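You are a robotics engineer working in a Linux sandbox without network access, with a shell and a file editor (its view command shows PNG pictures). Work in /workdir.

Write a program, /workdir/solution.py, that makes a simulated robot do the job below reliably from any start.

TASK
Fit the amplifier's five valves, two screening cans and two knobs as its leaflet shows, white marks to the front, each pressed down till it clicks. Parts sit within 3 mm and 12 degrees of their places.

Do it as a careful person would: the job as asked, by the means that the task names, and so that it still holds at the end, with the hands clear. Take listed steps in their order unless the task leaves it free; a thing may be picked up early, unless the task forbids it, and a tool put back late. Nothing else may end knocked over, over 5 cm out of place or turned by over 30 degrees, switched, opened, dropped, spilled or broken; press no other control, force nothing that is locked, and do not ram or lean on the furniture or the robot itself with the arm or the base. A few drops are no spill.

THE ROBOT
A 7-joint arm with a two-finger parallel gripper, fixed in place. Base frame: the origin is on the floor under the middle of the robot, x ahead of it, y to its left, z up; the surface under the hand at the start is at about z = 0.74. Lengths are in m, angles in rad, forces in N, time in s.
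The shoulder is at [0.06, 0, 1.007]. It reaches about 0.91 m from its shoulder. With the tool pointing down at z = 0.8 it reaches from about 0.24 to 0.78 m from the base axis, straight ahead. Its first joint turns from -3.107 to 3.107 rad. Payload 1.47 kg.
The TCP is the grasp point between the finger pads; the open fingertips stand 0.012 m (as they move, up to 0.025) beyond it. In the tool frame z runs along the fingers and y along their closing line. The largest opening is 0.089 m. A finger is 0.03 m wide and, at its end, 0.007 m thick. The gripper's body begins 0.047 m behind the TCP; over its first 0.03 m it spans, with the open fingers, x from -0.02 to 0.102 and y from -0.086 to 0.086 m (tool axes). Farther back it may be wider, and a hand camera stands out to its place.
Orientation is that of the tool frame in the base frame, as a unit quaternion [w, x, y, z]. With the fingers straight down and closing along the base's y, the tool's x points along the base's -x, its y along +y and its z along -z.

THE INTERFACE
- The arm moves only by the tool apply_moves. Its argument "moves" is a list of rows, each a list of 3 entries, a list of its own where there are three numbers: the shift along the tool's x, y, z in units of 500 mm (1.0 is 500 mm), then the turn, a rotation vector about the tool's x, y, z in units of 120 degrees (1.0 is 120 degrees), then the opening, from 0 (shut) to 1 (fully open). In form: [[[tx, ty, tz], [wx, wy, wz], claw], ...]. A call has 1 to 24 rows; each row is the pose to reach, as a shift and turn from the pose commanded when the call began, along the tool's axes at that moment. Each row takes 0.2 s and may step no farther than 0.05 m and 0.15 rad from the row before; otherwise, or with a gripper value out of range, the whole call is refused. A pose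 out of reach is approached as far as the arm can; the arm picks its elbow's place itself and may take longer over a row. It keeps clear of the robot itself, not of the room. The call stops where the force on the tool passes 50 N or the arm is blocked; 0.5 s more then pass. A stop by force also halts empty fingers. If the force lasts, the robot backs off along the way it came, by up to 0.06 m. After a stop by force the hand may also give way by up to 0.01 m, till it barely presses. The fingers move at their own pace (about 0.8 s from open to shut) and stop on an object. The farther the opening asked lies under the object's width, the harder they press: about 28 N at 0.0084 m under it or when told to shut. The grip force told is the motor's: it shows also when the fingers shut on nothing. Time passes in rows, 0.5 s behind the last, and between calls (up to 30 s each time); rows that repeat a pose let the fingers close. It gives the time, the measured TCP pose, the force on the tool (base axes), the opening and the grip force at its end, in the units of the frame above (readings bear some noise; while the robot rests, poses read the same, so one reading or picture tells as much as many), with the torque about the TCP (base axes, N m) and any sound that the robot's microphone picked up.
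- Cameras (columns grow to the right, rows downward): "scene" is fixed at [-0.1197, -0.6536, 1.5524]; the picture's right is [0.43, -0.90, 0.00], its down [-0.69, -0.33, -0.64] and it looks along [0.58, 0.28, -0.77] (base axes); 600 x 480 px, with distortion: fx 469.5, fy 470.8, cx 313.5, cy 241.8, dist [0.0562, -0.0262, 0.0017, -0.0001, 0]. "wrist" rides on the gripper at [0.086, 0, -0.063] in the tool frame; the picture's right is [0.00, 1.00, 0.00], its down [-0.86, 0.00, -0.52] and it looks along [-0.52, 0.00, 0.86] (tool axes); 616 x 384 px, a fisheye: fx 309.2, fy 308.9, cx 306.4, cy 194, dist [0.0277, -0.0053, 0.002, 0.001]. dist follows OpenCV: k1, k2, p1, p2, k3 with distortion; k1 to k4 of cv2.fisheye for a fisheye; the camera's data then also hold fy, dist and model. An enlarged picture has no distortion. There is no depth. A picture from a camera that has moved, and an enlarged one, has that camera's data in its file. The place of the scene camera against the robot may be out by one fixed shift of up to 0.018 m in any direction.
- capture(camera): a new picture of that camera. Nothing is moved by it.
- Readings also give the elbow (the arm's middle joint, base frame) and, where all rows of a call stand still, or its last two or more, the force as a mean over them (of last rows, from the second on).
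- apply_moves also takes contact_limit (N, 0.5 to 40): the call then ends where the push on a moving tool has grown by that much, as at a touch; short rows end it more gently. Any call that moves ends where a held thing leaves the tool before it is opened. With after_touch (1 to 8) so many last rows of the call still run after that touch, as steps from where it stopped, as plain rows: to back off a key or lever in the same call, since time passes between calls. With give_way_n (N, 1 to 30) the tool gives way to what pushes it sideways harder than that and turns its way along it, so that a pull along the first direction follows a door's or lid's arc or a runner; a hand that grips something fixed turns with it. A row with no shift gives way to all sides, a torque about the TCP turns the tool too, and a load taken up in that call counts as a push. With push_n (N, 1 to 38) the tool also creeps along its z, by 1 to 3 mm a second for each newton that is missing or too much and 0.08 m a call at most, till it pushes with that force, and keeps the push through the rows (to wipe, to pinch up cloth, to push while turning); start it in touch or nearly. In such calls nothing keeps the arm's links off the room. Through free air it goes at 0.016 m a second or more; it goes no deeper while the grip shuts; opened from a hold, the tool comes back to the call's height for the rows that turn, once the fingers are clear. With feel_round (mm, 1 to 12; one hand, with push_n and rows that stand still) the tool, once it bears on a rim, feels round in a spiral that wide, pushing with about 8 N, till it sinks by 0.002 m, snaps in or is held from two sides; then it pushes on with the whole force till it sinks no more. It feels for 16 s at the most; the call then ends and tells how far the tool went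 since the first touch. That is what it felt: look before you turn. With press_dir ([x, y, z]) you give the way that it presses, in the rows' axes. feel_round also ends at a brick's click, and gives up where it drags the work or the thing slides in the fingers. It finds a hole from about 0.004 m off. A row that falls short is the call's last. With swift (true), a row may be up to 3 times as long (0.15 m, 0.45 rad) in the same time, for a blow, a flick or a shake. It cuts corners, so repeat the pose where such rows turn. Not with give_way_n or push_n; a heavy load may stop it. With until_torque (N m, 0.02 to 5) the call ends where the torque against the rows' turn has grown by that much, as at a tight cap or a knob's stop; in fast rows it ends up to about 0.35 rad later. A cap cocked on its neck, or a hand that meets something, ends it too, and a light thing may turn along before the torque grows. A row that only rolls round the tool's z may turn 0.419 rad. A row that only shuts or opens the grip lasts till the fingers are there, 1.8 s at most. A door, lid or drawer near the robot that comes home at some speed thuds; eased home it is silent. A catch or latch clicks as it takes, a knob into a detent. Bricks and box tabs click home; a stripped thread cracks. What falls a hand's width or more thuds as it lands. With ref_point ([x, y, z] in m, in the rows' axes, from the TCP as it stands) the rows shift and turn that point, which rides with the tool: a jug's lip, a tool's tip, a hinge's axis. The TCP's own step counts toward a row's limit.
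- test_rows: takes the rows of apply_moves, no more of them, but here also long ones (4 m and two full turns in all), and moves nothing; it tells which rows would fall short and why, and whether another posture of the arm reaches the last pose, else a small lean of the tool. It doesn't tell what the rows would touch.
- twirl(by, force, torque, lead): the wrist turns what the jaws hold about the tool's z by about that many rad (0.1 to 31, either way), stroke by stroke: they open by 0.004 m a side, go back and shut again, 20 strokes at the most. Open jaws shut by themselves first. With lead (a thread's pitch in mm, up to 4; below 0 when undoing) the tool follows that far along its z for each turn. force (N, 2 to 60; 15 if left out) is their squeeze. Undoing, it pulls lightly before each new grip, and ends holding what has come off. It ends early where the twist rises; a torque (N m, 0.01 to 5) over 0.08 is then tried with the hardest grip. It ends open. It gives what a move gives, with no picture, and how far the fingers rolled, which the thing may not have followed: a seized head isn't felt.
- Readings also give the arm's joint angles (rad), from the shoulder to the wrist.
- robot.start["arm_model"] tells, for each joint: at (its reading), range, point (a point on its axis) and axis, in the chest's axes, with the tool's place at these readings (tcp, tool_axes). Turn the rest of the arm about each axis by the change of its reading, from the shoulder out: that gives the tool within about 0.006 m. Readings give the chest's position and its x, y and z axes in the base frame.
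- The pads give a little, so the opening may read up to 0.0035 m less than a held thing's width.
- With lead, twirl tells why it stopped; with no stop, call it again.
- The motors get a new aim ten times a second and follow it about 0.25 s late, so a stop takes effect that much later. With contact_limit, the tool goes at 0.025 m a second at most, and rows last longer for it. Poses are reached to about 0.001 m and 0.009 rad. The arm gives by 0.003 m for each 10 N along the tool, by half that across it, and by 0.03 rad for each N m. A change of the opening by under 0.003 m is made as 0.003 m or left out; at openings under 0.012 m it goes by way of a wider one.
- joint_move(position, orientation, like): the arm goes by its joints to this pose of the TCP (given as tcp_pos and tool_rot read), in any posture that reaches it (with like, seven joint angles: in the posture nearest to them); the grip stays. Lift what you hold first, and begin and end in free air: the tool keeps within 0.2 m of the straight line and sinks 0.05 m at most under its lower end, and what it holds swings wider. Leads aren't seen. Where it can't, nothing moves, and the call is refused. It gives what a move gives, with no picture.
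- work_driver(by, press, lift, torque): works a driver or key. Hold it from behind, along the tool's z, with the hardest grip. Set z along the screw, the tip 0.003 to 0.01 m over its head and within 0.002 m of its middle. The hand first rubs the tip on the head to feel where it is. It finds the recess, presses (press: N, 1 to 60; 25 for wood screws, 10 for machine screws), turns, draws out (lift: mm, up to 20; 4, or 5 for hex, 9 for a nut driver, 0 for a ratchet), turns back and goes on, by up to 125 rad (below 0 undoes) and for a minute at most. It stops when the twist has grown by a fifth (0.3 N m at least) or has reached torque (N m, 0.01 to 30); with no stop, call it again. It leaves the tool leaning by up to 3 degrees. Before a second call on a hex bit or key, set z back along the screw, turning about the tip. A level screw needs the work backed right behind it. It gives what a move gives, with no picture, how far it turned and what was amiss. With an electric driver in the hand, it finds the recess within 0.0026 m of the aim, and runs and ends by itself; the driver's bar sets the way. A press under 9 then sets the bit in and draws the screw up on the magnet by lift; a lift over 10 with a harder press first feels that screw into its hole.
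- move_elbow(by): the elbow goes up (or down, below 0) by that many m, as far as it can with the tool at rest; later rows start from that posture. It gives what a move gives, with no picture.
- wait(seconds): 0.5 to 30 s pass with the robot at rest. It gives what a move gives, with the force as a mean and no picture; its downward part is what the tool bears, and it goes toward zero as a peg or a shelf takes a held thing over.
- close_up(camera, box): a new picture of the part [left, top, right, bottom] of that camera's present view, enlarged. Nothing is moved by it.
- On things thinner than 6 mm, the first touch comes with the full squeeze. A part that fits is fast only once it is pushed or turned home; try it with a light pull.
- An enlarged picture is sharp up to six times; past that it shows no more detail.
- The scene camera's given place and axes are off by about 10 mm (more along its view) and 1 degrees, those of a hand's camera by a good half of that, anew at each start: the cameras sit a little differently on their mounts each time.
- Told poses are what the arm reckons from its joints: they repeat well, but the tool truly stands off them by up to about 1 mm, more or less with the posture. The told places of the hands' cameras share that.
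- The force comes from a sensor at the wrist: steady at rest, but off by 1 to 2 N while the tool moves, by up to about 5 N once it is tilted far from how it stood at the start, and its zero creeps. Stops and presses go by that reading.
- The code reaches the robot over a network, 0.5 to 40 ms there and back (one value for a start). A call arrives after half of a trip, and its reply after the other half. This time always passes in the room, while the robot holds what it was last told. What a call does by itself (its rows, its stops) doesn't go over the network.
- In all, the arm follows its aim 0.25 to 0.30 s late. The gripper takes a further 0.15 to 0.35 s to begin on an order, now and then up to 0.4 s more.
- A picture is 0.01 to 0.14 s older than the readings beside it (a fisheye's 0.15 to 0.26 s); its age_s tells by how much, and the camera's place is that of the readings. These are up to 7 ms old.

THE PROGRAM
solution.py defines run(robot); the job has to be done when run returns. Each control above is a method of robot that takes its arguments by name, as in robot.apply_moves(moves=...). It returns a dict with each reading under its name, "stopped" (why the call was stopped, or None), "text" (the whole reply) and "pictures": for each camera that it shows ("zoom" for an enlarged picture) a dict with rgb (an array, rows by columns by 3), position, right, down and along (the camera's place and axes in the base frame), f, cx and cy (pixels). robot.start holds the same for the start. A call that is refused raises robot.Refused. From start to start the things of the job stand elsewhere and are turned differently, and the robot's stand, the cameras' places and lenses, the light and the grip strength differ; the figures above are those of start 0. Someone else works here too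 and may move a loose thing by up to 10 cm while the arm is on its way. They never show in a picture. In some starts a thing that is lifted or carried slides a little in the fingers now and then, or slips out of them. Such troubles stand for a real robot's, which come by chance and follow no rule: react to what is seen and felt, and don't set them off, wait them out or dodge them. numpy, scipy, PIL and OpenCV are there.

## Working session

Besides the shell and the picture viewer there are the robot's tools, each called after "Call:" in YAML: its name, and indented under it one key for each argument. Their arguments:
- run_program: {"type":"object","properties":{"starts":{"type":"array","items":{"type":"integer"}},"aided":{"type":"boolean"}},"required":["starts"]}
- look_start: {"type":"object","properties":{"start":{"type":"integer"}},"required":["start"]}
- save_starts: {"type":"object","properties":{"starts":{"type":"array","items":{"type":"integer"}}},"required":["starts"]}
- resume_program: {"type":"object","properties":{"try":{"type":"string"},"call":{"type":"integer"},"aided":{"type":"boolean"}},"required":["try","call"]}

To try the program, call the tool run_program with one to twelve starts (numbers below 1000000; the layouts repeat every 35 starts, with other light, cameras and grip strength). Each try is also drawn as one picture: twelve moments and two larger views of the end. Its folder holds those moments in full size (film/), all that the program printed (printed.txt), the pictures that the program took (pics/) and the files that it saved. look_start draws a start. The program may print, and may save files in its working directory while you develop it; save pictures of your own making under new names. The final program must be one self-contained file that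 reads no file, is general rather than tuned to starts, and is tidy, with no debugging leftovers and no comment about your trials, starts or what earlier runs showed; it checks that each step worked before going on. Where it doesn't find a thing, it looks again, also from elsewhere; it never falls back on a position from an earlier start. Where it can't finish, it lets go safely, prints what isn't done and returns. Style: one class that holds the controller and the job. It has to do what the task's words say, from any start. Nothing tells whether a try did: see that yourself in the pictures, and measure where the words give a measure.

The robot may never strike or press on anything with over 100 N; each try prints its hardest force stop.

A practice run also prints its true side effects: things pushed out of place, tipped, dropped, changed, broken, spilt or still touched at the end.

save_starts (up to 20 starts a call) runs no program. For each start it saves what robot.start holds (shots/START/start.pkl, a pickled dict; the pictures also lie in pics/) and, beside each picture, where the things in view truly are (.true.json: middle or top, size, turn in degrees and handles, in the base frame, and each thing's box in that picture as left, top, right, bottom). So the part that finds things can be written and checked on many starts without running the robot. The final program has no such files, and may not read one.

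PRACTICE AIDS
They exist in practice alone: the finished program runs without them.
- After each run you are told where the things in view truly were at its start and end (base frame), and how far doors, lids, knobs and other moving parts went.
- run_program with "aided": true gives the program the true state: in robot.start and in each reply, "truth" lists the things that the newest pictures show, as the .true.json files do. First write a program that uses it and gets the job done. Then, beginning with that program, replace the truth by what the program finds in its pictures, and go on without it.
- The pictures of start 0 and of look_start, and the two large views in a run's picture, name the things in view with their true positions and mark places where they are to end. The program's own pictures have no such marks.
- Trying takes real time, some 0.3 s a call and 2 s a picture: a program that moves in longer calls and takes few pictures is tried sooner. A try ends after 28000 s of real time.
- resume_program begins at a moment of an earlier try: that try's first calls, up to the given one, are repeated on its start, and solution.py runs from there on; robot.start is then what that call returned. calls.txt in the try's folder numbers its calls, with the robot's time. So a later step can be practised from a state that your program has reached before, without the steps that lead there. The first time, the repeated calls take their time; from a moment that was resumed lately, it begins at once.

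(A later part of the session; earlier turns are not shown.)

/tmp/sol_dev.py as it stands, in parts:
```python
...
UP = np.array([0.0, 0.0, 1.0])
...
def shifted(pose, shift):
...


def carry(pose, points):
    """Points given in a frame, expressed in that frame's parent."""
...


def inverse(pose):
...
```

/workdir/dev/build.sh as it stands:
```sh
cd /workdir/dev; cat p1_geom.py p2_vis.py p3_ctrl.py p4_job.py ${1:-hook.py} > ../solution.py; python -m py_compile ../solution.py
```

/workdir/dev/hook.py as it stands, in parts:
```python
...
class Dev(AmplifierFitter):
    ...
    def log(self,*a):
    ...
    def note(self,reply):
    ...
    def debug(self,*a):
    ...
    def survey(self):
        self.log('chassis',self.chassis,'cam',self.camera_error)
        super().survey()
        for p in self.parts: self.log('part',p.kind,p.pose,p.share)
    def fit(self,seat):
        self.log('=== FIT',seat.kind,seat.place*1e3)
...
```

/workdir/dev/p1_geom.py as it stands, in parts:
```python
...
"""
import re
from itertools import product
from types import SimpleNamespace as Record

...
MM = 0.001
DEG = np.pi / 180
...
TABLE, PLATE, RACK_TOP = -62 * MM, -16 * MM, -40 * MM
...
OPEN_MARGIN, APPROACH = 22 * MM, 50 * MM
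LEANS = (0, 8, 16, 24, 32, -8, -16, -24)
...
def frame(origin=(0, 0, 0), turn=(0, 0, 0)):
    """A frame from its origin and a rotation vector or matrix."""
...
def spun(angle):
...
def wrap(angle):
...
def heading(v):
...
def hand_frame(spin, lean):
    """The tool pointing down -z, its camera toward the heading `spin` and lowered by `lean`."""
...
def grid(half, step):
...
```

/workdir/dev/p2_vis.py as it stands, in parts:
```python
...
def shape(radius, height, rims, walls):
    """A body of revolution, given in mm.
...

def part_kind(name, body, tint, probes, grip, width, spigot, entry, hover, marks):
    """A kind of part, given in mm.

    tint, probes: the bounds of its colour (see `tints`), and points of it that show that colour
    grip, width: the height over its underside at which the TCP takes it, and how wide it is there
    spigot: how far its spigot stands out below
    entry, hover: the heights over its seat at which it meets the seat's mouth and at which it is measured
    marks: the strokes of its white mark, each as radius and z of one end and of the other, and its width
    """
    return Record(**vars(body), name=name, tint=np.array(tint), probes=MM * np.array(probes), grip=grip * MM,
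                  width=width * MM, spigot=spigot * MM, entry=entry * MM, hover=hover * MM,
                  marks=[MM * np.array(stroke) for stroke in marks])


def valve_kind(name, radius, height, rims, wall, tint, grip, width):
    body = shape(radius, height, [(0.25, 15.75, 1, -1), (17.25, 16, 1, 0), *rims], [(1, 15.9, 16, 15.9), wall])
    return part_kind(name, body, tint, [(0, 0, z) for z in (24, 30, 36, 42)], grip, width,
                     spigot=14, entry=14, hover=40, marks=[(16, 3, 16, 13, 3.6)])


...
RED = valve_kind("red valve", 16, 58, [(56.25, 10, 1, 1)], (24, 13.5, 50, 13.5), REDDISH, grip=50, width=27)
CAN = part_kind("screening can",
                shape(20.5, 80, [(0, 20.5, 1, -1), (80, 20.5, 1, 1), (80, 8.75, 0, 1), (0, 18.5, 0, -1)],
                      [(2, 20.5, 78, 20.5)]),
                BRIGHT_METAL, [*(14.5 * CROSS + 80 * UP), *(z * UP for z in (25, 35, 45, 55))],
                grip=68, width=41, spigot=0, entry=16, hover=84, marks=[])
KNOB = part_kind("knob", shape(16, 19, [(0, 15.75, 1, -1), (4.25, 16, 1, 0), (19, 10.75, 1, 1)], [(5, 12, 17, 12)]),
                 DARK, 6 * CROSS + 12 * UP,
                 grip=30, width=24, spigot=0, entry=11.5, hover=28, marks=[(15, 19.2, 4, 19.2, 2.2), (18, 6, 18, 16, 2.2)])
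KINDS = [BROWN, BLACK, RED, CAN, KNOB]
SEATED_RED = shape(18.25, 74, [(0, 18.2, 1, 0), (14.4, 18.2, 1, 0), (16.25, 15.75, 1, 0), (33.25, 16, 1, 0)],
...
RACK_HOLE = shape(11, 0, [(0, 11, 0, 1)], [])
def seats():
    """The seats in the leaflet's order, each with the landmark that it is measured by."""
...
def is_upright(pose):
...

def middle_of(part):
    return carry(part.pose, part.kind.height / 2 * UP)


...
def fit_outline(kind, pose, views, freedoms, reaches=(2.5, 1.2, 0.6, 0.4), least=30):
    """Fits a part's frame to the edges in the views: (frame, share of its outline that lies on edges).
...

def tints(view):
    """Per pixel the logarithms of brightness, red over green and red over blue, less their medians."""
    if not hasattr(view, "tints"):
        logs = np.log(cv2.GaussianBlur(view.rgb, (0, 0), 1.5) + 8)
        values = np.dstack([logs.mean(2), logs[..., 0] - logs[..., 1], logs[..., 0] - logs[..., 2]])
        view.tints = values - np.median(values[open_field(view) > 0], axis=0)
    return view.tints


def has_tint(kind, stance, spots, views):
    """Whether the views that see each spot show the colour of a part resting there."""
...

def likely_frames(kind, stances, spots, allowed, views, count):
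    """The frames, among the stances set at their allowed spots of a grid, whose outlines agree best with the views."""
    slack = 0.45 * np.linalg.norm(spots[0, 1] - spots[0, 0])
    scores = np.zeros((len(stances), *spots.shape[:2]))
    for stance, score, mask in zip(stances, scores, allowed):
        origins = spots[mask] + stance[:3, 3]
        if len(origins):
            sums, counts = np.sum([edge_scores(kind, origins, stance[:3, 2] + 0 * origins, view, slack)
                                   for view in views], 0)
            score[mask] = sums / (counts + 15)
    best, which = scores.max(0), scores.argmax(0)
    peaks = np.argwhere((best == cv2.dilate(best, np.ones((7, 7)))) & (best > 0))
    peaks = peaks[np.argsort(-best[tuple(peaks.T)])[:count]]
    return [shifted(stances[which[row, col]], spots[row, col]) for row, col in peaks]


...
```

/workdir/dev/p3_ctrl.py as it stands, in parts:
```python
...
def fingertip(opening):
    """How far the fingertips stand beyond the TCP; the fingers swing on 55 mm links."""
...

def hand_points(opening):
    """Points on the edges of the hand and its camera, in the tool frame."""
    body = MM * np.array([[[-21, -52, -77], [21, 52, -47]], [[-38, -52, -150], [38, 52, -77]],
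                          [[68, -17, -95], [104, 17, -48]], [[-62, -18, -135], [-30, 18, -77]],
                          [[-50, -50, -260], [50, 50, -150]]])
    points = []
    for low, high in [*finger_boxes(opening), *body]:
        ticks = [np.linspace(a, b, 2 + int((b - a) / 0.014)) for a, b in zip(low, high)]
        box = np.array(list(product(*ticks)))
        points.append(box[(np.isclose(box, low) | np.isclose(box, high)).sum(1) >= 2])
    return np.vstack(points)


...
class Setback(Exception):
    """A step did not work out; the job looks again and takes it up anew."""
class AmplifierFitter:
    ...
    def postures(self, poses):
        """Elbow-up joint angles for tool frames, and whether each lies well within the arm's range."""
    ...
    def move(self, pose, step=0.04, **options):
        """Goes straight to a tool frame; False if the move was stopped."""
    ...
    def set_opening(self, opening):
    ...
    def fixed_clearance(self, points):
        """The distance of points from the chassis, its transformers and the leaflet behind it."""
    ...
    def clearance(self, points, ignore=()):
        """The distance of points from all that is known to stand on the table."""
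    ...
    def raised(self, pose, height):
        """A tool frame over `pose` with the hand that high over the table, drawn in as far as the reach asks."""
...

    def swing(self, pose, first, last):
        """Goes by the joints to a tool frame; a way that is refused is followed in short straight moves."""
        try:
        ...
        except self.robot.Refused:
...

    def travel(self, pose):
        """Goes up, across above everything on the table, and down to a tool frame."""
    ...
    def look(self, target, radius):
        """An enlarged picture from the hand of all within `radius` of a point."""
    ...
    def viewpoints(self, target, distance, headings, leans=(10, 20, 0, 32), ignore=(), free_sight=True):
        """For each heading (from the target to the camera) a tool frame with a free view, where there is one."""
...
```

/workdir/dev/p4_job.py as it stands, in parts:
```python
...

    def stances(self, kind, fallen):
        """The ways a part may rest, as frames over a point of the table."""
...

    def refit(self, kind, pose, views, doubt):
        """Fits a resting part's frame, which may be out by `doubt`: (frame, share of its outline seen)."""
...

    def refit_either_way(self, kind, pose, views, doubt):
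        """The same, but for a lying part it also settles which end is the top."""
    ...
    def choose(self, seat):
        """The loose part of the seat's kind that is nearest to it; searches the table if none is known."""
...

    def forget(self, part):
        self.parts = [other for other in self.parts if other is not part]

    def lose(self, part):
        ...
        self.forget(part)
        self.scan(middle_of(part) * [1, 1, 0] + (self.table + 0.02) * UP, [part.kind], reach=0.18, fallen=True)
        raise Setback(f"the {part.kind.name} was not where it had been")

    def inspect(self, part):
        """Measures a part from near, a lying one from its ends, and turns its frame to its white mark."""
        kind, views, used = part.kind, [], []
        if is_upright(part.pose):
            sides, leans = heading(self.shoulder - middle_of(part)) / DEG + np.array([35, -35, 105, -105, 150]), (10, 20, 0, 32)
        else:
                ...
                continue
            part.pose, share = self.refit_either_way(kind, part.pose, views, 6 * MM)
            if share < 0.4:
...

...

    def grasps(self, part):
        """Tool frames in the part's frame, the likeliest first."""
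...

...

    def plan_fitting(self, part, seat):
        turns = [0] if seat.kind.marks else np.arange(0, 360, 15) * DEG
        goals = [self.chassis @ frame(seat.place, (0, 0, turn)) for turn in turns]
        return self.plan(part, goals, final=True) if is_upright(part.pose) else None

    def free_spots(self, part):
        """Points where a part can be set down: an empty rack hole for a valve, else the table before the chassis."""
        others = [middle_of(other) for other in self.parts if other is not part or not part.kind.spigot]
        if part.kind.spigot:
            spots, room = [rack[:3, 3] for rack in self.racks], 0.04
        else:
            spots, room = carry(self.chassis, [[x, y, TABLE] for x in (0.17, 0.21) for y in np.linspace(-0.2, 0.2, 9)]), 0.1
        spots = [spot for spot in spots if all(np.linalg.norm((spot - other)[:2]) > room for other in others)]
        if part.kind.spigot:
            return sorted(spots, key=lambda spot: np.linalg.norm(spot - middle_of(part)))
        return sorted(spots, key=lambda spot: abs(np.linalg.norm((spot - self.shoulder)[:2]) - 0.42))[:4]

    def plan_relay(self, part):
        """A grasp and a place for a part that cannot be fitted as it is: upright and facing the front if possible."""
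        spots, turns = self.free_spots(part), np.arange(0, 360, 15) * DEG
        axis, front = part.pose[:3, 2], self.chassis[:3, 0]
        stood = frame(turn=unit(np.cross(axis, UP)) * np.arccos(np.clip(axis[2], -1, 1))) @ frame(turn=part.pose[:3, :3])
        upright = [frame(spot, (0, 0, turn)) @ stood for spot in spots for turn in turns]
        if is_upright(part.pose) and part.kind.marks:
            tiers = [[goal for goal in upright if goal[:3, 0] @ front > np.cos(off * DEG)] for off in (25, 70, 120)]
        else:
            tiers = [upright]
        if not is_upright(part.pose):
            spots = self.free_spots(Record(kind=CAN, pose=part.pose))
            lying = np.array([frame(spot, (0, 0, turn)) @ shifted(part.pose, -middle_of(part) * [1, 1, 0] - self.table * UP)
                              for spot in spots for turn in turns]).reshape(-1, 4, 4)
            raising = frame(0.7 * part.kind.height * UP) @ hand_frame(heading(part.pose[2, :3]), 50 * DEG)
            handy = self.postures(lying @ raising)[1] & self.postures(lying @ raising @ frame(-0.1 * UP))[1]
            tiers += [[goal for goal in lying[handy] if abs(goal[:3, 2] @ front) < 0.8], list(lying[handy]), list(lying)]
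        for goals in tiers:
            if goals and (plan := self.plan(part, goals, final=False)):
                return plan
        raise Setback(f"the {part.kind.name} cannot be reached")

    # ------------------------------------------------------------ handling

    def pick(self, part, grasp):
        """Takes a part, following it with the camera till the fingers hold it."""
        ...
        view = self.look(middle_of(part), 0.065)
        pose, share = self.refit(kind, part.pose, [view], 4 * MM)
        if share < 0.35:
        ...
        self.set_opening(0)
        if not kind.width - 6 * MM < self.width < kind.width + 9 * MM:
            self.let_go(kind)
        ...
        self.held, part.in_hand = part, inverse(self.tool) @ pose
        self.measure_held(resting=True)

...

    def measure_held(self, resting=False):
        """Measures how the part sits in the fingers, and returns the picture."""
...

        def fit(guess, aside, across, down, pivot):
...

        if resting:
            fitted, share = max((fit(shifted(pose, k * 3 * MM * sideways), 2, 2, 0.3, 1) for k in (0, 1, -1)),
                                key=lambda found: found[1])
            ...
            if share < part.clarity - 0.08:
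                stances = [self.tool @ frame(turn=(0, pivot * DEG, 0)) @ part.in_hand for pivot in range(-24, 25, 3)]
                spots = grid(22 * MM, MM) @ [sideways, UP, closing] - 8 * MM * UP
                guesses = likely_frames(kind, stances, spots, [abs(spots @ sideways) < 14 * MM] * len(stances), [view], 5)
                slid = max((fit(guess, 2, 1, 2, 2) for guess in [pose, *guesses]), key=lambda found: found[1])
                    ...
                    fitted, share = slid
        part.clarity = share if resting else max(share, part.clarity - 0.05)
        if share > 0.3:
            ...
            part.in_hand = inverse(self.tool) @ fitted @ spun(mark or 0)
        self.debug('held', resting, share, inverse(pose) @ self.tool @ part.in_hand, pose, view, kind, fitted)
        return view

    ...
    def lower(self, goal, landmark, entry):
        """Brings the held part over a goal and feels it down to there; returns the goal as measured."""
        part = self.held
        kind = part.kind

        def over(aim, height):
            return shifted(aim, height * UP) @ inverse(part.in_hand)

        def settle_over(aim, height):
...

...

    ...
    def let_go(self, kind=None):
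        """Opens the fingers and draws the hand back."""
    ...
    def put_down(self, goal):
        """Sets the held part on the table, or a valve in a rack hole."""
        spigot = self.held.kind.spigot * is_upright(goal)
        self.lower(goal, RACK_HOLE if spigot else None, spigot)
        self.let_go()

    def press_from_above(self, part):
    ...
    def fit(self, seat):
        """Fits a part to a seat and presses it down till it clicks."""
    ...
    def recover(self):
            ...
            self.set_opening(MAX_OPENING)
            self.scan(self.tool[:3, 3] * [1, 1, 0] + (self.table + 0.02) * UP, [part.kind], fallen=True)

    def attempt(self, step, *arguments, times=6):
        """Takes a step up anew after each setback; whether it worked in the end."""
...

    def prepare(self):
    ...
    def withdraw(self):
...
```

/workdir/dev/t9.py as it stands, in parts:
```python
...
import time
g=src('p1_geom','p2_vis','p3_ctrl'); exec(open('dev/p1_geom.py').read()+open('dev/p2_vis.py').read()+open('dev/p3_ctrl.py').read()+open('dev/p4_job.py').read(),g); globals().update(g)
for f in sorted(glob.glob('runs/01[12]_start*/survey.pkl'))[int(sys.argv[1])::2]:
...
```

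View /workdir/runs/025_start14/film.png

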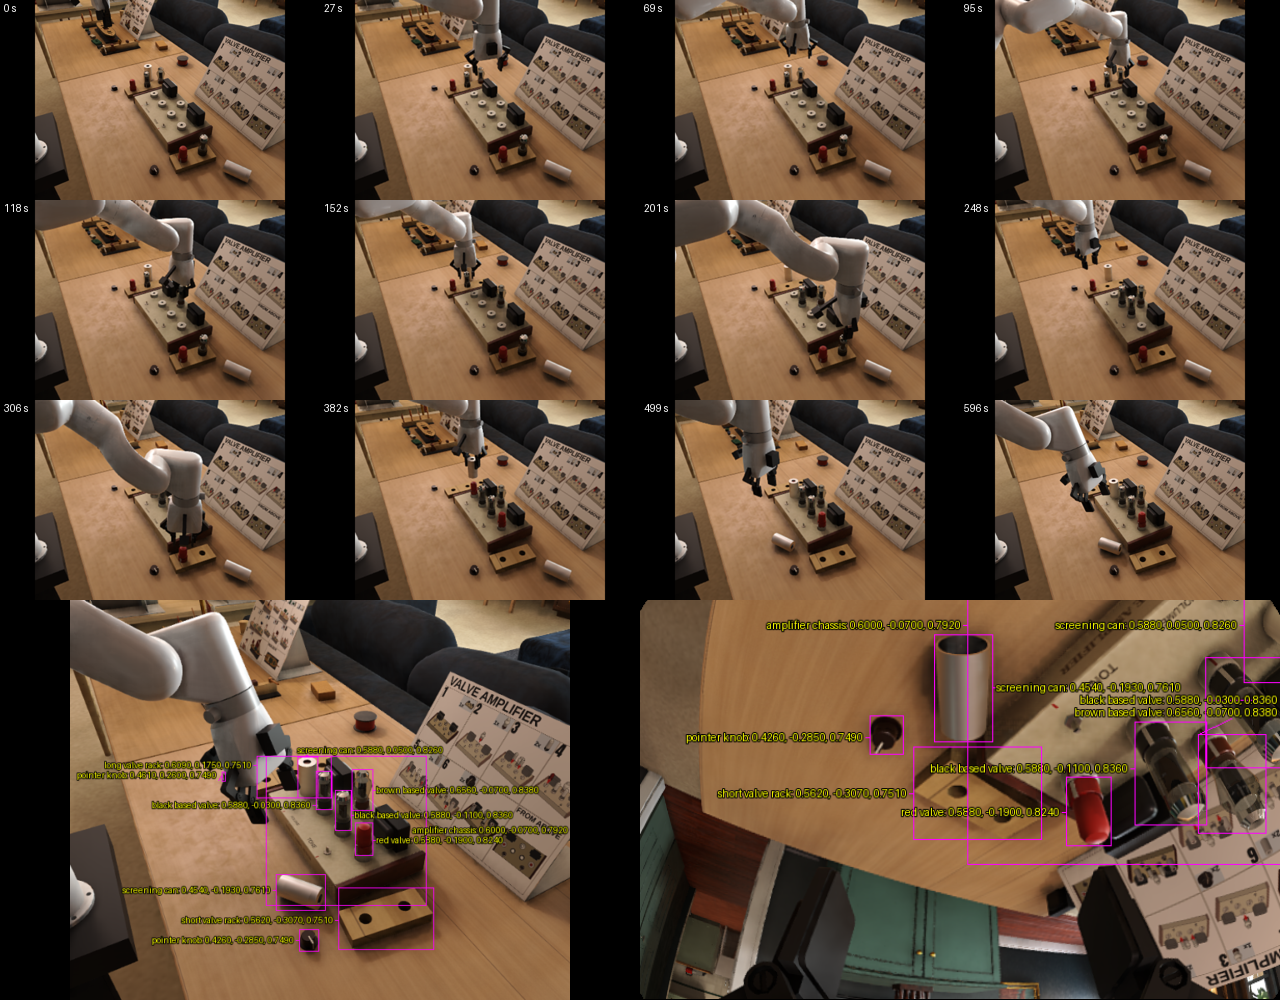

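```bash
cd /workdir; cat dev/hook.py > dev/hook_drop.py; cat >> dev/hook_drop.py <<'EOF'

class Drop(Dev):
    def run(self):
        self.prepare()
        rng=np.random.default_rng(int(abs(self.chassis[1,3])*1e6))
        for k,seat in enumerate(seats()):
            try:
                part=self.choose(seat); self.inspect(part)
                plan=self.plan_fitting(part,seat)
                grasp,goal=plan or self.plan_relay(part)
                self.pick(part,grasp)
            except Setback as e:
                print('skip',e); continue
            mode=['lift','swing','lift','hover','swing'][rng.integers(5)]
            hover=shifted(goal,part.kind.hover*UP)@inverse(part.in_hand)
            up=self.raised(self.tool,0.15)[0]
            if mode=='lift':
                self.move(shifted(self.tool,rng.uniform(0.02,0.06)*UP)); self.opening=part.kind.width+0.006; self.move(up)
            elif mode=='swing':
                end=self.raised(hover,0.15)[0]; f=rng.uniform(0.1,0.7)
                self.move(up); self.move(shifted(up,f*(end[:3,3]-up[:3,3])))
                self.opening=part.kind.width+0.006; self.move(shifted(up,(end[:3,3]-up[:3,3])),step=0.025)
            else:
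                self.travel(hover); self.set_opening(part.kind.width+0.006)
            self.note(self.robot.wait(seconds=3))
            self.held=None; self.forget(part); self.withdraw()
            r=self.robot.capture(camera='scene')
            for t in r['truth']:
                if part.kind.name.split()[0] in t['name']:
                    c=carry(inverse(self.chassis),t['centre'])
                    print(mode,t['name'],(c*1e3).round(),'over table',round((t['centre'][2]-self.table)*1e3),'tilt',t.get('tilt'),'from',(carry(inverse(self.chassis),middle_of(part))*1e3).round()[:2])
def run(robot):
    Drop(robot).run()
EOF
sh dev/build.sh hook_drop.py; python -c "
import json; print(json.load(open('shots/0/pics/000_scene.true.json'))['things'][0])"
```

```text
{'name': 'brown based valve', 'centre': [0.722, -0.343, 0.798], 'size': [0.042, 0.041, 0.1], 'yaw': -116.0, 'tilt': 0, 'foot_top_z': [0.748, 0.848], 'box': [334, 144, 351, 178]}
```

Call:
run_program:
  starts: [6,8,15]
  aided: true

```text
start 6: the program ran to its end; ended at 450 s after 279 calls; force stops 0; side effects: none; picture: runs/026_start6/film.png
truly, at the start (base frame, m): brown based valve middle [0.687, 0.163, 0.798], turned -71.0 degrees; black based valve middle [0.612, 0.164, 0.796], turned -41.0 degrees; black based valve middle [0.64, -0.308, 0.796], turned -142.0 degrees; red valve middle [0.565, -0.305, 0.784], turned -57.0 degrees; red valve middle [0.537, 0.166, 0.784], turned -126.0 degrees; screening can middle [0.579, 0.241, 0.78], turned -80.0 degrees; screening can middle [0.584, -0.439, 0.78], turned -124.0 degrees; pointer knob middle [0.428, 0.265, 0.749], turned -112.0 degrees; pointer knob middle [0.458, -0.426, 0.749], turned -17.0 degrees; long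 valve rack middle [0.612, 0.164, 0.751], turned -91.0 degrees
truly, at the end (base frame, m): brown based valve middle [0.791, 0.049, 0.785], turned -117.0 degrees; black based valve middle [0.594, 0.117, 0.755], turned 84.0 degrees; red valve middle [0.573, -0.376, 0.755], turned 176.0 degrees; screening can middle [0.525, 0.301, 0.76], turned -45.0 degrees; screening can middle [0.405, -0.124, 0.761], turned -82.0 degrees; pointer knob middle [0.419, -0.431, 0.749], turned -123.0 degrees; short valve rack middle [0.603, -0.307, 0.751], turned -92.0 degrees; amplifier chassis middle [0.6, -0.07, 0.792], turned -90.0 degrees
swing brown based valve [-191. -120.  -17.] over table 45 tilt 144 from [ -86. -234.]
swing black based valve [   6. -187.  -47.] over table 15 tilt 91 from [ -11. -235.]
swing black based valve [-41. 238.  -6.] over table 56 tilt 0 from [ -11. -235.]
swing black based valve [   6. -187.  -47.] over table 15 tilt 91 from [-41. 238.]
swing black based valve [-18. 126.   9.] over table 71 tilt 103 from [-41. 238.]
swing red valve [ 34. 235. -18.] over table 44 tilt 0 from [  64. -236.]
swing red valve [ 138. -356.  -47.] over table 15 tilt 94 from [  64. -236.]
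swing red valve [ 26. 306. -47.] over table 15 tilt 94 from [ 34. 235.]
swing red valve [ 138. -356.  -47.] over table 15 tilt 94 from [ 34. 235.]
swing screening can [  76. -371.  -42.] over table 20 tilt 90 from [  20. -317.]
swing screening can [ 14. 369. -22.] over table 40 tilt 0 from [  20. -317.]
hover screening can [  76. -371.  -42.] over table 20 tilt 90 from [ 14. 368.]
hover screening can [194.  54. -41.] over table 21 tilt 90 from [ 14. 368.]
skip the knob was not where it had been
lift pointer knob [ 177. -338.  -53.] over table 9 tilt 0 from [141. 355.]
lift pointer knob [179. 361. -53.] over table 9 tilt 180 from [141. 355.]

start 8: the program ran to its end; ended at 448 s after 294 calls; force stops 0; side effects: none; picture: runs/026_start8/film.png
truly, at the start (base frame, m): brown based valve middle [0.67, 0.105, 0.798], turned -72.0 degrees; black based valve middle [0.595, 0.108, 0.796], turned -42.0 degrees; black based valve middle [0.656, -0.362, 0.796], turned -135.0 degrees; red valve middle [0.581, -0.369, 0.784], turned -50.0 degrees; red valve middle [0.52, 0.111, 0.784], turned -127.0 degrees; screening can middle [0.664, 0.214, 0.78], turned -88.0 degrees; screening can middle [0.492, -0.345, 0.78], turned -107.0 degrees; pointer knob middle [0.484, 0.208, 0.749], turned -68.0 degrees; pointer knob middle [0.59, -0.464, 0.749], turned -10.0 degrees; short valve rack middle [0.618, -0.365, 0.751], turned -85.0 degrees; amplifier chassis middle [0.6, -0.12, 0.792], turned -90.0 degrees
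truly, at the end (base frame, m): brown based valve middle [0.676, 0.111, 0.798], turned -73.0 degrees; black based valve middle [0.536, 0.018, 0.801], turned 101.0 degrees; black based valve middle [0.588, -0.16, 0.837], turned -89.0 degrees; red valve middle [0.529, -0.319, 0.755], turned -112.0 degrees; red valve middle [0.575, 0.003, 0.822], turned -156.0 degrees; screening can middle [0.72, 0.169, 0.761], turned -132.0 degrees; screening can middle [0.584, -0.223, 0.833], turned 67.0 degrees; pointer knob middle [0.521, -0.084, 0.795], turned 53.0 degrees; pointer knob middle [0.576, -0.463, 0.753], turned -56.0 degrees; short valve rack middle [0.618, -0.366, 0.751], turned -84.0 degrees; amplifier chassis middle [0.6, -0.12, 0.792], turned -90.0 degrees; spare choke middle [0.91, -0.52, 0.763], turned -78.0 degrees; amplifier leaflet middle [0.833, -0.143, 0.873], turned -88.0 degrees
lift brown based valve [ -76. -231.   -5.] over table 57 tilt 0 from [ -70. -225.]
swing black based valve [  64. -142.   -2.] over table 60 tilt 91 from [   5. -229.]
swing black based valve [-56. 242.  -7.] over table 55 tilt 0 from [   5. -229.]
hover black based valve [  64. -142.   -2.] over table 60 tilt 91 from [-57. 243.]
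hover black based valve [12. 40. 34.] over table 96 tilt 0 from [-57. 243.]
swing red valve [ 19. 249. -19.] over table 43 tilt 0 from [  80. -231.]
swing red valve [  25. -123.   19.] over table 81 tilt 77 from [  80. -231.]
swing red valve [ 71. 199. -48.] over table 14 tilt 94 from [ 19. 248.]
swing red valve [  25. -123.   19.] over table 81 tilt 77 from [ 19. 248.]
lift screening can [-120. -289.  -42.] over table 20 tilt 90 from [ -63. -334.]
lift screening can [108. 225. -23.] over table 39 tilt 0 from [ -63. -334.]
hover screening can [-120. -289.  -42.] over table 20 tilt 90 from [108. 224.]
hover screening can [ 16. 102.  30.] over table 92 tilt 25 from [108. 224.]
hover pointer knob [ 79. -36.  -8.] over table 54 tilt 180 from [ 115. -329.]
hover pointer knob [ 10. 344. -54.] over table 8 tilt 0 from [ 115. -329.]
lift pointer knob [ 79. -36.  -8.] over table 54 tilt 180 from [ 10. 342.]
lift pointer knob [ 24. 343. -50.] over table 12 tilt 101 from [ 10. 342.]

start 15: the program ran to its end; ended at 425 s after 281 calls; force stops 0; side effects: none; picture: runs/026_start15/film.png
truly, at the start (base frame, m): brown based valve middle [0.697, 0.227, 0.798], turned -66.0 degrees; black based valve middle [0.622, 0.221, 0.796], turned -36.0 degrees; black based valve middle [0.548, -0.248, 0.796], turned -140.0 degrees; red valve middle [0.473, -0.249, 0.784], turned -55.0 degrees; red valve middle [0.547, 0.216, 0.784], turned -121.0 degrees; screening can middle [0.58, 0.306, 0.78], turned -61.0 degrees; screening can middle [0.667, -0.3, 0.78], turned -102.0 degrees; pointer knob middle [0.395, 0.178, 0.749], turned -142.0 degrees; pointer knob middle [0.604, -0.346, 0.749], turned -43.0 degrees; short valve rack middle [0.51, -0.248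, 0.751], turned -90.0 degrees; amplifier chassis middle [0.6, -0.02, 0.792], turned -90.0 degrees
truly, at the end (base frame, m): brown based valve middle [0.757, -0.026, 0.758], turned 62.0 degrees; black based valve middle [0.622, 0.223, 0.796], turned -31.0 degrees; black based valve middle [0.571, -0.216, 0.792], turned -152.0 degrees; red valve middle [0.515, -0.207, 0.783], turned -56.0 degrees; red valve middle [0.653, 0.167, 0.756], turned -83.0 degrees; screening can middle [0.445, 0.533, 0.76], turned -70.0 degrees; screening can middle [0.581, -0.155, 0.835], turned 84.0 degrees; pointer knob middle [0.394, 0.172, 0.757], turned -147.0 degrees; pointer knob middle [0.599, -0.335, 0.749], turned 5.0 degrees; short valve rack middle [0.51, -0.249, 0.751], turned -90.0 degrees; spare choke middle [0.91, -0.42, 0.763], turned -78.0 degrees; amplifier chassis middle [0.6, -0.02, 0.792], turned -90.0 degrees
swing brown based valve [-158.    5.  -44.] over table 18 tilt 87 from [ -97. -248.]
lift black based valve [ -22. -244.   -6.] over table 56 tilt 0 from [ -22. -242.]
lift black based valve [ 51. 227.  -6.] over table 56 tilt 0 from [ -22. -242.]
lift black based valve [ -22. -244.   -6.] over table 56 tilt 0 from [ 52. 228.]
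lift black based valve [ 28. 195. -10.] over table 52 tilt 62 from [ 52. 228.]
lift red valve [126. 228. -18.] over table 44 tilt 0 from [  53. -235.]
lift red valve [ -53. -188.  -46.] over table 16 tilt 95 from [  53. -235.]
swing red valve [ 84. 186. -19.] over table 43 tilt 10 from [127. 228.]
swing red valve [ -53. -188.  -46.] over table 16 tilt 95 from [127. 228.]
lift screening can [ 155. -554.  -42.] over table 20 tilt 90 from [  21. -326.]
lift screening can [-68. 279. -22.] over table 40 tilt 0 from [  21. -326.]
hover screening can [ 155. -554.  -42.] over table 20 tilt 90 from [-67. 279.]
hover screening can [ 18. 134.  33.] over table 95 tilt 22 from [-67. 279.]
lift pointer knob [ 206. -193.  -45.] over table 17 tilt 90 from [ 205. -197.]
lift pointer knob [ -5. 325. -53.] over table 9 tilt 0 from [ 205. -197.]
lift pointer knob [ 206. -193.  -45.] over table 17 tilt 90 from [ -4. 325.]
lift pointer knob [  0. 314. -53.] over table 9 tilt 180 from [ -4. 325.]
```

```bash
cd /workdir; cp -r dev dev_v1; python - <<'EOF'
s=open('dev/p2_vis.py').read()
s=s.replace('''def middle_of(part):
''','''def lowest_point(kind, pose):
    """The height of the lowest point of a part, leaving out its spigot."""
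    z, radius = np.vstack([kind.rims[:, :2], kind.walls.reshape(-1, 2)]).T
    return pose[2, 3] + (z * pose[2, 2] - radius * np.hypot(*pose[:2, 2])).min()


def resting(kind, tilt, turn=0.0):
    """A part's frame when it rests on the origin, tilted (in degrees) with its top toward the heading `turn`."""
    pose = spun(turn) @ frame(turn=(0, tilt * DEG, 0)) @ frame(-kind.height / 2 * UP)
    return shifted(pose, -lowest_point(kind, pose) * UP)


def stances(kind, tilt):
    """The frames of a part resting at a tilt, turned every way."""
    count = 1 if tilt in (0, 180) else 8 if tilt < 45 else 36
    return [resting(kind, tilt, turn) for turn in np.arange(count) * 2 * np.pi / count]


def middle_of(part):
''')
s=s.replace("def part_kind(name, body, tint, probes, grip, width, spigot, entry, hover, marks):","def part_kind(name, body, tint, probes, grip, width, spigot, entry, hover, marks, tilts):")
s=s.replace('''    marks: the strokes of its white mark, each as radius and z of one end and of the other, and its width
''','''    marks: the strokes of its white mark, each as radius and z of one end and of the other, and its width
    tilts: the tilts, in degrees, at which it may be let go of on the table, the handiest first
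''')
s=s.replace("marks=[MM * np.array(stroke) for stroke in marks])","marks=[MM * np.array(stroke) for stroke in marks], tilts=tilts)")
s=s.replace("marks=[(16, 3, 16, 13, 3.6)])","marks=[(16, 3, 16, 13, 3.6)], tilts=(0, 90))")
s=s.replace("hover=84, marks=[])","hover=84, marks=[], tilts=(0, 90, 180))")
s=s.replace("hover=28, marks=[(15, 19.2, 4, 19.2, 2.2), (18, 6, 18, 16, 2.2)])","hover=28,\n                 marks=[(15, 19.2, 4, 19.2, 2.2), (18, 6, 18, 16, 2.2)], tilts=(0, 30, 45, 75, 102, 180))")
old=s[s.index("def tints(view):"):s.index("def tints(view):")+1]
s=s.replace('''def tints(view):
''','''def fit_resting(kind, pose, views, doubt, free=False):
    """Fits the frame of a part at rest, which may be out by `doubt`; its height and tilt only if they are `free`."""
    freedoms = np.diag([doubt, doubt, *((doubt, 0.15, 0.15) if free else (0.5 * MM, 0.004, 0.004)), 0.1])
    reaches = [reach for reach in (6, 4, 4, 2.5, 1.2, 0.6, 0.4) if reach * MM <= doubt]
    return fit_outline(kind, pose, views, freedoms[:5] if is_upright(pose) else freedoms, reaches, 80)


def fit_unknown(kind, pose, views, doubt, fallen):
    """The same, but it also settles which end of a lying part is its top, and how a fallen one is propped up."""
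    middle = frame(kind.height / 2 * UP)
    guesses = [pose] if is_upright(pose) else [pose, pose @ middle @ frame(turn=(np.pi, 0, 0)) @ inverse(middle)]
    fits = [fit_resting(kind, guess, views, doubt) for guess in guesses]
    if fallen:
        free_fits = [fit_resting(kind, guess, views, 6 * MM, free=True) for guess in guesses]
        fits += [(fitted, share - 0.05) for fitted, share in free_fits]
    return max(fits, key=lambda fit: fit[1])


def tints(view):
''')
s=s.replace("def likely_frames(kind, stances, spots, allowed, views, count):","def likely_frames(kind, poses, spots, allowed, views, count):")
s=s.replace('''    """The frames, among the stances set at their allowed spots of a grid, whose outlines agree best with the views."""
    slack = 0.45 * np.linalg.norm(spots[0, 1] - spots[0, 0])
    scores = np.zeros((len(stances), *spots.shape[:2]))
    for stance, score, mask in zip(stances, scores, allowed):
''','''    """The frames, among the poses set at their allowed spots of a grid, whose outlines agree best with the views."""
    slack = 0.45 * np.linalg.norm(np.diff(spots, axis=1), axis=-1).min()
    scores = np.zeros((len(poses), *spots.shape[:2]))
    for stance, score, mask in zip(poses, scores, allowed):
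''')
s=s.replace("return [shifted(stances[which[row, col]]","return [shifted(poses[which[row, col]]")
open('dev/p2_vis.py','w').write(s)

s=open('dev/p4_job.py').read()
old=s[s.index("    def stances(self"):s.index("    def forget(self")]
s=s.replace(old,'''    def scan(self, centre, turns=(35, -35)):
        """Pictures of the table round a point, from these sides of the way to the robot."""
        views = []
        for turn in turns:
            headings = heading(self.shoulder - centre) + np.array([turn, 0.6 * turn, 1.4 * turn, 0, 2 * turn]) * DEG
            for pose in self.viewpoints(centre, 0.33, headings, (0, 10, 20, 30), free_sight=False)[:1]:
                self.travel(pose)
                views.append(self.look(centre, 0.23))
        return views

    def has_room(self, kind, middles):
        """Whether a part's middle could be at these points; a can has room for a fitted valve."""
        inside = [part for part in self.parts if kind is CAN and part.kind is RED and part.seat]
        return self.clearance(middles, inside) > 5 * MM

    def in_sight(self, points, views):
        """Whether points lie clear of the chassis and the leaflet, and are not hidden by them from the views."""
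        seen = self.fixed_clearance(points) > 0.012
        for view, share in product(views, np.linspace(0.07, 0.5, 7)):
            seen &= self.fixed_clearance(points + share * (view.pose[:3, 3] - points)) > 0
        return seen

    def sightings(self, kind, poses, spots, views, fallen=False):
        """The parts that the views may show in one of the poses, at one of the spots of a grid."""
        free = self.in_sight(spots + 0.03 * UP, views)
        free &= self.has_room(kind, spots + carry(poses[0], kind.height / 2 * UP))
        allowed = [free & has_tint(kind, pose, spots, views) for pose in poses]
        fits = [fit_unknown(kind, pose, views, 4 * MM, fallen)
                for pose in likely_frames(kind, poses, spots, allowed, views, 2 if fallen else 4)]
        return [Record(kind=kind, pose=pose, share=share, fallen=fallen, seat=None) for pose, share in fits]

    def laid_out(self, kind, centre, views):
        """Sightings of parts as they are laid out: valves in their racks, the others on the table."""
        spots = grid(0.25, 3 * MM) + [*centre[:2], self.table + (RACK_TOP - TABLE if kind.spigot else 0)]
        return [part for tilt in ((0, 90) if kind is CAN else (0,))
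                for part in self.sightings(kind, stances(kind, tilt), spots, views)]

    def fallen(self, kind, centre, views):
        """Sightings of parts in any attitude, also on a rack or on the chassis."""
        spots = grid(0.25, 4 * MM) + [*centre[:2], self.table]
        for top in self.chassis[2, 3] + np.array([RACK_TOP, PLATE]):
            spots[self.clearance(spots * [1, 1, 0] + (top - 2 * MM) * UP, self.parts) < 0, 2] = top
        tilts = (0, 102, 180) if kind is KNOB else (0, 22, 65, 90, 180 if kind is CAN else 115)
        return [part for tilt, rise in product(tilts, MM * np.array([0, 8, 16, 24]))
                for part in self.sightings(kind, stances(kind, tilt), spots + rise * UP, views, fallen=True)]

    def note_parts(self, sightings):
        """Adds the clear sightings that take up no known thing's room to the list of parts."""
        for part in sorted(sightings, key=lambda part: -part.share):
            if part.share > 0.38 and self.has_room(part.kind, middle_of(part)):
                self.parts.append(part)
                if part.kind.spigot and not part.fallen:
                    self.racks.append(frame(part.pose[:3, 3], self.chassis[:3, :3]))

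    def survey(self):
        """Looks for the parts on both sides of the chassis."""
        for side in (1, -1):
            centre = carry(self.chassis, [0.04, 0.29 * side, TABLE + 0.02])
            views = self.scan(centre)
            self.note_parts([part for kind in KINDS if views for part in self.laid_out(kind, centre, views)])

    def seek(self, kind, near, turns=(35, -35)):
        """Looks round a point for a part that has gone astray."""
        centre = np.array([*near[:2], self.table + 0.02])
        views = self.scan(centre, turns)
        if views:
            sightings = self.laid_out(kind, centre, views)
            if all(part.share < 0.62 for part in sightings):
                sightings += self.fallen(kind, centre, views)
            self.note_parts(sorted(sightings, key=lambda part: -part.share)[:1])

    def choose(self, seat):
        """The loose part of the seat's kind that is nearest to it; searches the table if none was seen clearly."""
        def loose(least):
            return [part for part in self.parts if part.kind is seat.kind and not part.seat and part.share > least]

        places = [(0.04, 0.29), (0.04, -0.29), (0.1, 0), (0.24, 0.3), (0.24, -0.3), (0, 0.5), (0, -0.5)]
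        for turns, place in product([(55, -15), (15, -55)], places):
            if loose(0.5):
                break
            self.seek(seat.kind, carry(self.chassis, [*place, 0]), turns)
        if not loose(0):
            raise Setback(f"no {seat.kind.name} was found")
        target = carry(self.chassis, seat.place)
        return min(loose(0.5) or loose(0), key=lambda part: np.linalg.norm(middle_of(part) - target))

''')
s=s.replace('''        self.scan(middle_of(part) * [1, 1, 0] + (self.table + 0.02) * UP, [part.kind], reach=0.18, fallen=True)
''','''        self.seek(part.kind, middle_of(part))
''')
s=s.replace("self.refit_either_way(kind, part.pose, views, 6 * MM)","fit_unknown(kind, part.pose, views, 6 * MM, part.fallen)\n            self.debug('refit', kind, share, part.pose, views[-1], kind, part.pose)")
s=s.replace("        if is_upright(part.pose):\n            sides, leans","        if abs(part.pose[2, 2]) > 0.9:\n            sides, leans")
s=s.replace("pose, share = self.refit(kind, part.pose, [view], 4 * MM)","pose, share = fit_resting(kind, part.pose, [view], 4 * MM)\n        self.debug('refit', kind, share, inverse(part.pose) @ pose, view, kind, pose)")
s=s.replace("if not kind.width - 6 * MM < self.width < kind.width + 9 * MM:","if not kind.width - 7 * MM < self.width < 2 * kind.radius + 4 * MM:")
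s=s.replace('''            self.scan(self.tool[:3, 3] * [1, 1, 0] + (self.table + 0.02) * UP, [part.kind], fallen=True)
''','''            self.seek(part.kind, self.tool[:3, 3])
''')
s=s.replace('''                stances = [self.tool @ frame(turn=(0, pivot * DEG, 0)) @ part.in_hand for pivot in range(-24, 25, 3)]''','''                poses = [self.tool @ frame(turn=(0, pivot * DEG, 0)) @ part.in_hand for pivot in range(-24, 25, 3)]''')
s=s.replace("likely_frames(kind, stances, spots, [abs(spots @ sideways) < 14 * MM] * len(stances), [view], 5)","likely_frames(kind, poses, spots, [abs(spots @ sideways) < 14 * MM] * len(poses), [view], 5)")
s=s.replace("def measure_held(self, resting=False):","def measure_held(self, just_taken=False):").replace("measure_held(resting=True)","measure_held(just_taken=True)").replace("        if resting:\n","        if just_taken:\n").replace("share if resting else","share if just_taken else").replace("self.debug('held', resting,","self.debug('held', just_taken,")

old=s[s.index("    def grasps(self"):s.index("    def plan_fitting(self")]
s=s.replace(old,'''    def upper_side(self, part):
        """The heading, in a tilted part's frame, of its upper side; if it is upside down, of that toward the robot."""
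        return heading((UP if part.pose[2, 2] > -0.9 else self.shoulder - middle_of(part)) @ part.pose[:3, :3])

    def grasps(self, part):
        """Tool frames in the part's frame, the likeliest first."""
        kind = part.kind
        if not is_upright(part.pose):
            top, tilt = self.upper_side(part) / DEG, np.arccos(np.clip(part.pose[2, 2], -1, 1)) / DEG
            heights = kind.height * np.array([0.2] if kind is KNOB else [0.7, 0.5, 0.3])
            choices = [(abs(roll) + abs(lean + 45) / 2 + 40 * k, height, top + roll + 90 - 90 * side, side * (tilt + lean))
                       for roll, lean, side in product((0, 15, -15, 30, -30), range(-55, 56, 10), (1, -1))
                       for k, height in enumerate(heights)]
            least_depth = (3 if kind is KNOB else 8) * MM
        elif kind is KNOB:
            spins = [end + side * spin for end in (0, 180) for side in (1, -1) for spin in (0, 8, 15, 21, 27, 45, 90)]
            choices = [(abs(lean) + 60 * np.sin(spin * DEG) ** 2, kind.grip, spin, lean)
                       for spin, lean in product(spins, LEANS)]
            least_depth = 21 * MM
        else:
            choices = [(abs(lean) + abs(spin) / 20, kind.grip, spin, lean)
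                       for spin, lean in product(range(-180, 180, 15), LEANS)]
            least_depth = 8 * MM
        hand, floor, found = hand_points(kind.width), max(lowest_point(kind, part.pose), self.table), []
        for _, height, spin, lean in sorted(choices):
            grasp = frame(height * UP) @ hand_frame(spin * DEG, lean * DEG)
            tool = part.pose @ grasp
            back = max(floor + 4.2 * MM - carry(tool, hand)[:, 2].min(), 0) / max(-tool[2, 2], 0.1)
            if fingertip(kind.width) - back > least_depth:
                found.append(grasp @ frame(-back * UP))
        return np.array(found).reshape(-1, 4, 4)

    def reaches(self, tools, lift):
        """Whether the arm reaches tool frames, and can draw back from them and rise over them."""
        if not len(tools):
            return np.zeros(0, bool)
        return np.all([self.postures(poses)[1]
                       for poses in (tools, frame(lift * UP) @ tools, tools @ frame(-APPROACH * UP))], 0)

    def hand_gap(self, tool, part):
        """How far the hand stays from other things when it takes or frees a part; 0 if it meets the table."""
        hand = np.vstack([hand_points(part.kind.width), hand_points(part.kind.width + OPEN_MARGIN)])
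        points = carry(tool, hand)
        if points[:, 2].min() < self.table + 2 * MM:
            return 0
        return self.clearance(np.vstack([points, points[::2] - APPROACH * tool[:3, 2]]), [part]).min()

    def plan(self, part, goals, facing=180):
        """The first grasp and goal of a part that the arm can serve without touching anything, or None.

        facing: within how many degrees of the front the camera has to be at the goal
        """
        goals, grasps = np.array(goals).reshape(-1, 4, 4), self.grasps(part)
        grasps = grasps[self.reaches(part.pose @ grasps, 0.05)]
        for gap, grasp in product((10 * MM, 3 * MM), grasps):
            tools = goals @ grasp
            handy = abs(wrap(heading(tools[:, :3, 0].T) - heading(self.chassis[:3, 0]))) <= facing * DEG
            handy &= tools[:, 2, 2] < -0.15
            if handy.any() and self.hand_gap(part.pose @ grasp, part) > gap:
                for goal in goals[handy][self.reaches(tools[handy], part.kind.hover)]:
                    if self.hand_gap(goal @ grasp, part) > gap:
                        return grasp, goal
        return None

''')
old=s[s.index("    def plan_fitting(self"):s.index("    # ------------------------------------------------------------ handling")]
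s=s.replace(old,'''    def plan_fitting(self, part, seat):
        """A grasp that takes a part straight to its seat, with the camera before it where it sees the marks."""
        turns = [0] if seat.kind.marks else np.arange(0, 360, 15) * DEG
        goals = [self.chassis @ frame(seat.place, (0, 0, turn)) for turn in turns]
        return self.plan(part, goals, facing=30 if part.kind is KNOB else 48) if is_upright(part.pose) else None

    def free_spots(self, part, in_rack):
        """Points where a part can be set down: empty rack holes, or places on the table before the chassis."""
        if in_rack:
            spots, room = [rack[:3, 3] for rack in self.racks], 0.04
        else:
            places = [(x, y, TABLE) for x in (0.18, 0.22) for y in np.linspace(-0.2, 0.2, 9)]
            spots, room = carry(self.chassis, places), 0.1
        others = [middle_of(other) for other in self.parts if other is not part or not in_rack]
        spots = [spot for spot in spots if all(np.linalg.norm((spot - other)[:2]) > room for other in others)]
        return sorted(spots, key=lambda spot: abs(np.linalg.norm((spot - self.shoulder)[:2]) - 0.42))[:4]

    def relay_goals(self, part):
        """Lists of frames in which a part may be set down on its way, the handiest list first."""
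        kind, front = part.kind, self.chassis[:3, 0]
        roll = np.eye(4) if is_upright(part.pose) else spun(np.pi - self.upper_side(part))
        for tilt in kind.tilts:
            spots = self.free_spots(part, in_rack=kind.spigot and not tilt)
            goals = [shifted(resting(kind, tilt, heading(front) + turn), spot) @ roll
                     for spot, turn in product(spots, np.arange(0, 360, 15) * DEG)]
            if goals and is_upright(part.pose) and kind.marks:
                yield from ([goal for goal in goals if goal[:3, 0] @ front > np.cos(off * DEG)] for off in (25, 70))
            if goals and 60 < tilt < 120:
                raising = frame(0.7 * kind.height * UP) @ inverse(roll) @ hand_frame(np.pi, (tilt - 40) * DEG)
                handy = np.array(goals)[self.reaches(goals @ raising, 0.1)]
                yield from ([goal for goal in handy if goal[:3, 2] @ front > least] for least in (0.6, -0.1))
            yield goals

    def plan_relay(self, part):
        """A grasp and a place for a part that cannot be fitted as it is."""
        for goals in self.relay_goals(part):
            if goals and (plan := self.plan(part, goals)):
                return plan
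        raise Setback(f"the {part.kind.name} cannot be reached")

''')
s=s.replace('''        spigot = self.held.kind.spigot * is_upright(goal)
        self.lower(goal, RACK_HOLE if spigot else None, spigot)
        self.let_go()
''','''        part = self.held
        spigot = part.kind.spigot * is_upright(goal)
        goal = self.lower(goal, RACK_HOLE if spigot else None, spigot)
        self.let_go()
        part.pose, part.fallen = shifted(goal, (part.pose - goal)[:3, 3] * [1, 1, 0]), goal[2, 2] < 0.99
''')
s=s.replace("def attempt(self, step, *arguments, times=6):","def attempt(self, step, *arguments, times=10):")
open('dev/p4_job.py','w').write(s)

s=open('dev/p3_ctrl.py').read()
s=s.replace("def hand_points(opening):","@cache\ndef hand_points(opening):")
open('dev/p3_ctrl.py','w').write(s)
s=open('dev/p1_geom.py').read()
s=s.replace("import re\n","import re\nfrom functools import cache\n")
open('dev/p1_geom.py','w').write(s)

s=open('dev/hook.py').read()
old=s[s.index("    def refit(self"):s.index("    def swing(self")]
s=s.replace(old,'''    def note_parts(self,sightings):
        n=len(self.parts); super().note_parts(sightings)
        for p in self.parts[n:]: self.log('part',p.kind,inverse(self.chassis)@frame(middle_of(p)),'tilt',round(np.arccos(np.clip(p.pose[2,2],-1,1))/DEG),p.share,p.fallen)
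    def scan(self,centre,turns=(35,-35)):
        views=super().scan(centre,turns); self.n+=1
        pickle.dump(dict(views=[dict({k:getattr(v,k) for k in ('f','centre','pose','tool','width')},rgb=cv2.imencode('.png',v.rgb.astype(np.uint8))[1]) for v in views],centre=centre,chassis=self.chassis,table=self.table,racks=self.racks,parts=[(p.kind.name,p.pose,bool(p.seat)) for p in self.parts]),open(f's{self.n:03d}.pkl','wb'))
        self.log('scan',f's{self.n}',len(views),time.process_time())
        return views
''')
s=s.replace("        for p in self.parts: self.log('part',p.kind,p.pose,p.share)\n","")
open('dev/hook.py','w').write(s)
EOF
sh dev/build.sh; grep -n "raising\|roll" solution.py
```

```text
520:    """The arm's controller and the job."""
545:        self.tool = frame(reply["tcp_pos"], Rotation.from_quat(np.roll(reply["tool_rot"], -1)).as_matrix())
674:            orientation = np.roll(Rotation.from_matrix(pose[:3, :3]).as_quat(), 1)
936:            choices = [(abs(roll) + abs(lean + 45) / 2 + 40 * k, height, top + roll + 90 - 90 * side, side * (tilt + lean))
937:                       for roll, lean, side in product((0, 15, -15, 30, -30), range(-55, 56, 10), (1, -1))
1010:        roll = np.eye(4) if is_upright(part.pose) else spun(np.pi - self.upper_side(part))
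1013:            goals = [shifted(resting(kind, tilt, heading(front) + turn), spot) @ roll
1018:                raising = frame(0.7 * kind.height * UP) @ inverse(roll) @ hand_frame(np.pi, (tilt - 40) * DEG)
1019:                handy = np.array(goals)[self.reaches(goals @ raising, 0.1)]
```

```bash
cd /workdir; python - <<'EOF'
s=open('dev/p4_job.py').read()
old=s[s.index("        kind, front = part.kind, self.chassis[:3, 0]\n        roll ="):s.index("            spots = self.free_spots(part, in_rack")]
s=s.replace(old,'''        kind, front = part.kind, self.chassis[:3, 0]
        top = np.pi if is_upright(part.pose) else self.upper_side(part)
        for tilt in kind.tilts[:1] if is_upright(part.pose) else kind.tilts:
''')
s=s.replace("spot) @ roll\n","spot) @ spun(np.pi - top)\n")
s=s.replace("@ inverse(roll) @ hand_frame(np.pi, (tilt - 40) * DEG)","@ hand_frame(top, (tilt - 40) * DEG)")
open('dev/p4_job.py','w').write(s)
open('dev/drop_tail.py','w').write('''
class Drop(Dev):
    todrop=False
    def pick(self,part,grasp):
        super().pick(part,grasp)
        if not self.todrop: return
        self.todrop=False; rng=self.rng
        mode=MODES[rng.integers(len(MODES))]
        hover=shifted(self.chassis@frame(self.seat.place),part.kind.hover*UP)@inverse(part.in_hand)
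        up=self.raised(self.tool,0.15)[0]
        if mode=='lift':
            self.move(shifted(self.tool,rng.uniform(0.0,0.04)*UP)); self.opening=part.kind.width+0.006; self.move(shifted(self.tool,0.08*UP),step=0.02)
        elif mode=='swing':
            f=rng.uniform(0.1,0.9)
            self.move(up); self.move(shifted(up,f*(hover[:3,3]-up[:3,3])*[1,1,0]))
            self.set_opening(part.kind.width+0.006)
        else:
            self.travel(hover); self.set_opening(part.kind.width+0.006)
        self.set_opening(0); self.note(self.robot.wait(seconds=2))
        r=self.robot.capture(camera='scene')
        self.log('NOTE dropped',mode,*[str((carry(inverse(self.chassis),t['centre'])*1e3).round())+' T'+str(t['tilt']) for t in r.get('truth',[]) if part.kind.name.split()[0] in t['name']])
    def run(self):
        self.prepare()
        self.rng=np.random.default_rng(int(abs(self.chassis[1,3])*1e6))
        for k,seat in enumerate(seats()):
            self.todrop=self.rng.random()<PROB[k]; self.seat=seat
            if not self.attempt(self.fit,seat,times=6): print('FAILED',k,seat.kind.name)
        self.attempt(self.withdraw)
MODES=['lift','lift','lift','swing']; PROB=[0.5,0.3,0.3,0.3,0.3,0.3,0.3,0.6,0.6]
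def run(robot):
    Drop(robot).run()
''')
EOF
cat dev/hook.py dev/drop_tail.py > dev/hook_drop.py; sh dev/build.sh hook_drop.py
```

```text
(no output)
```

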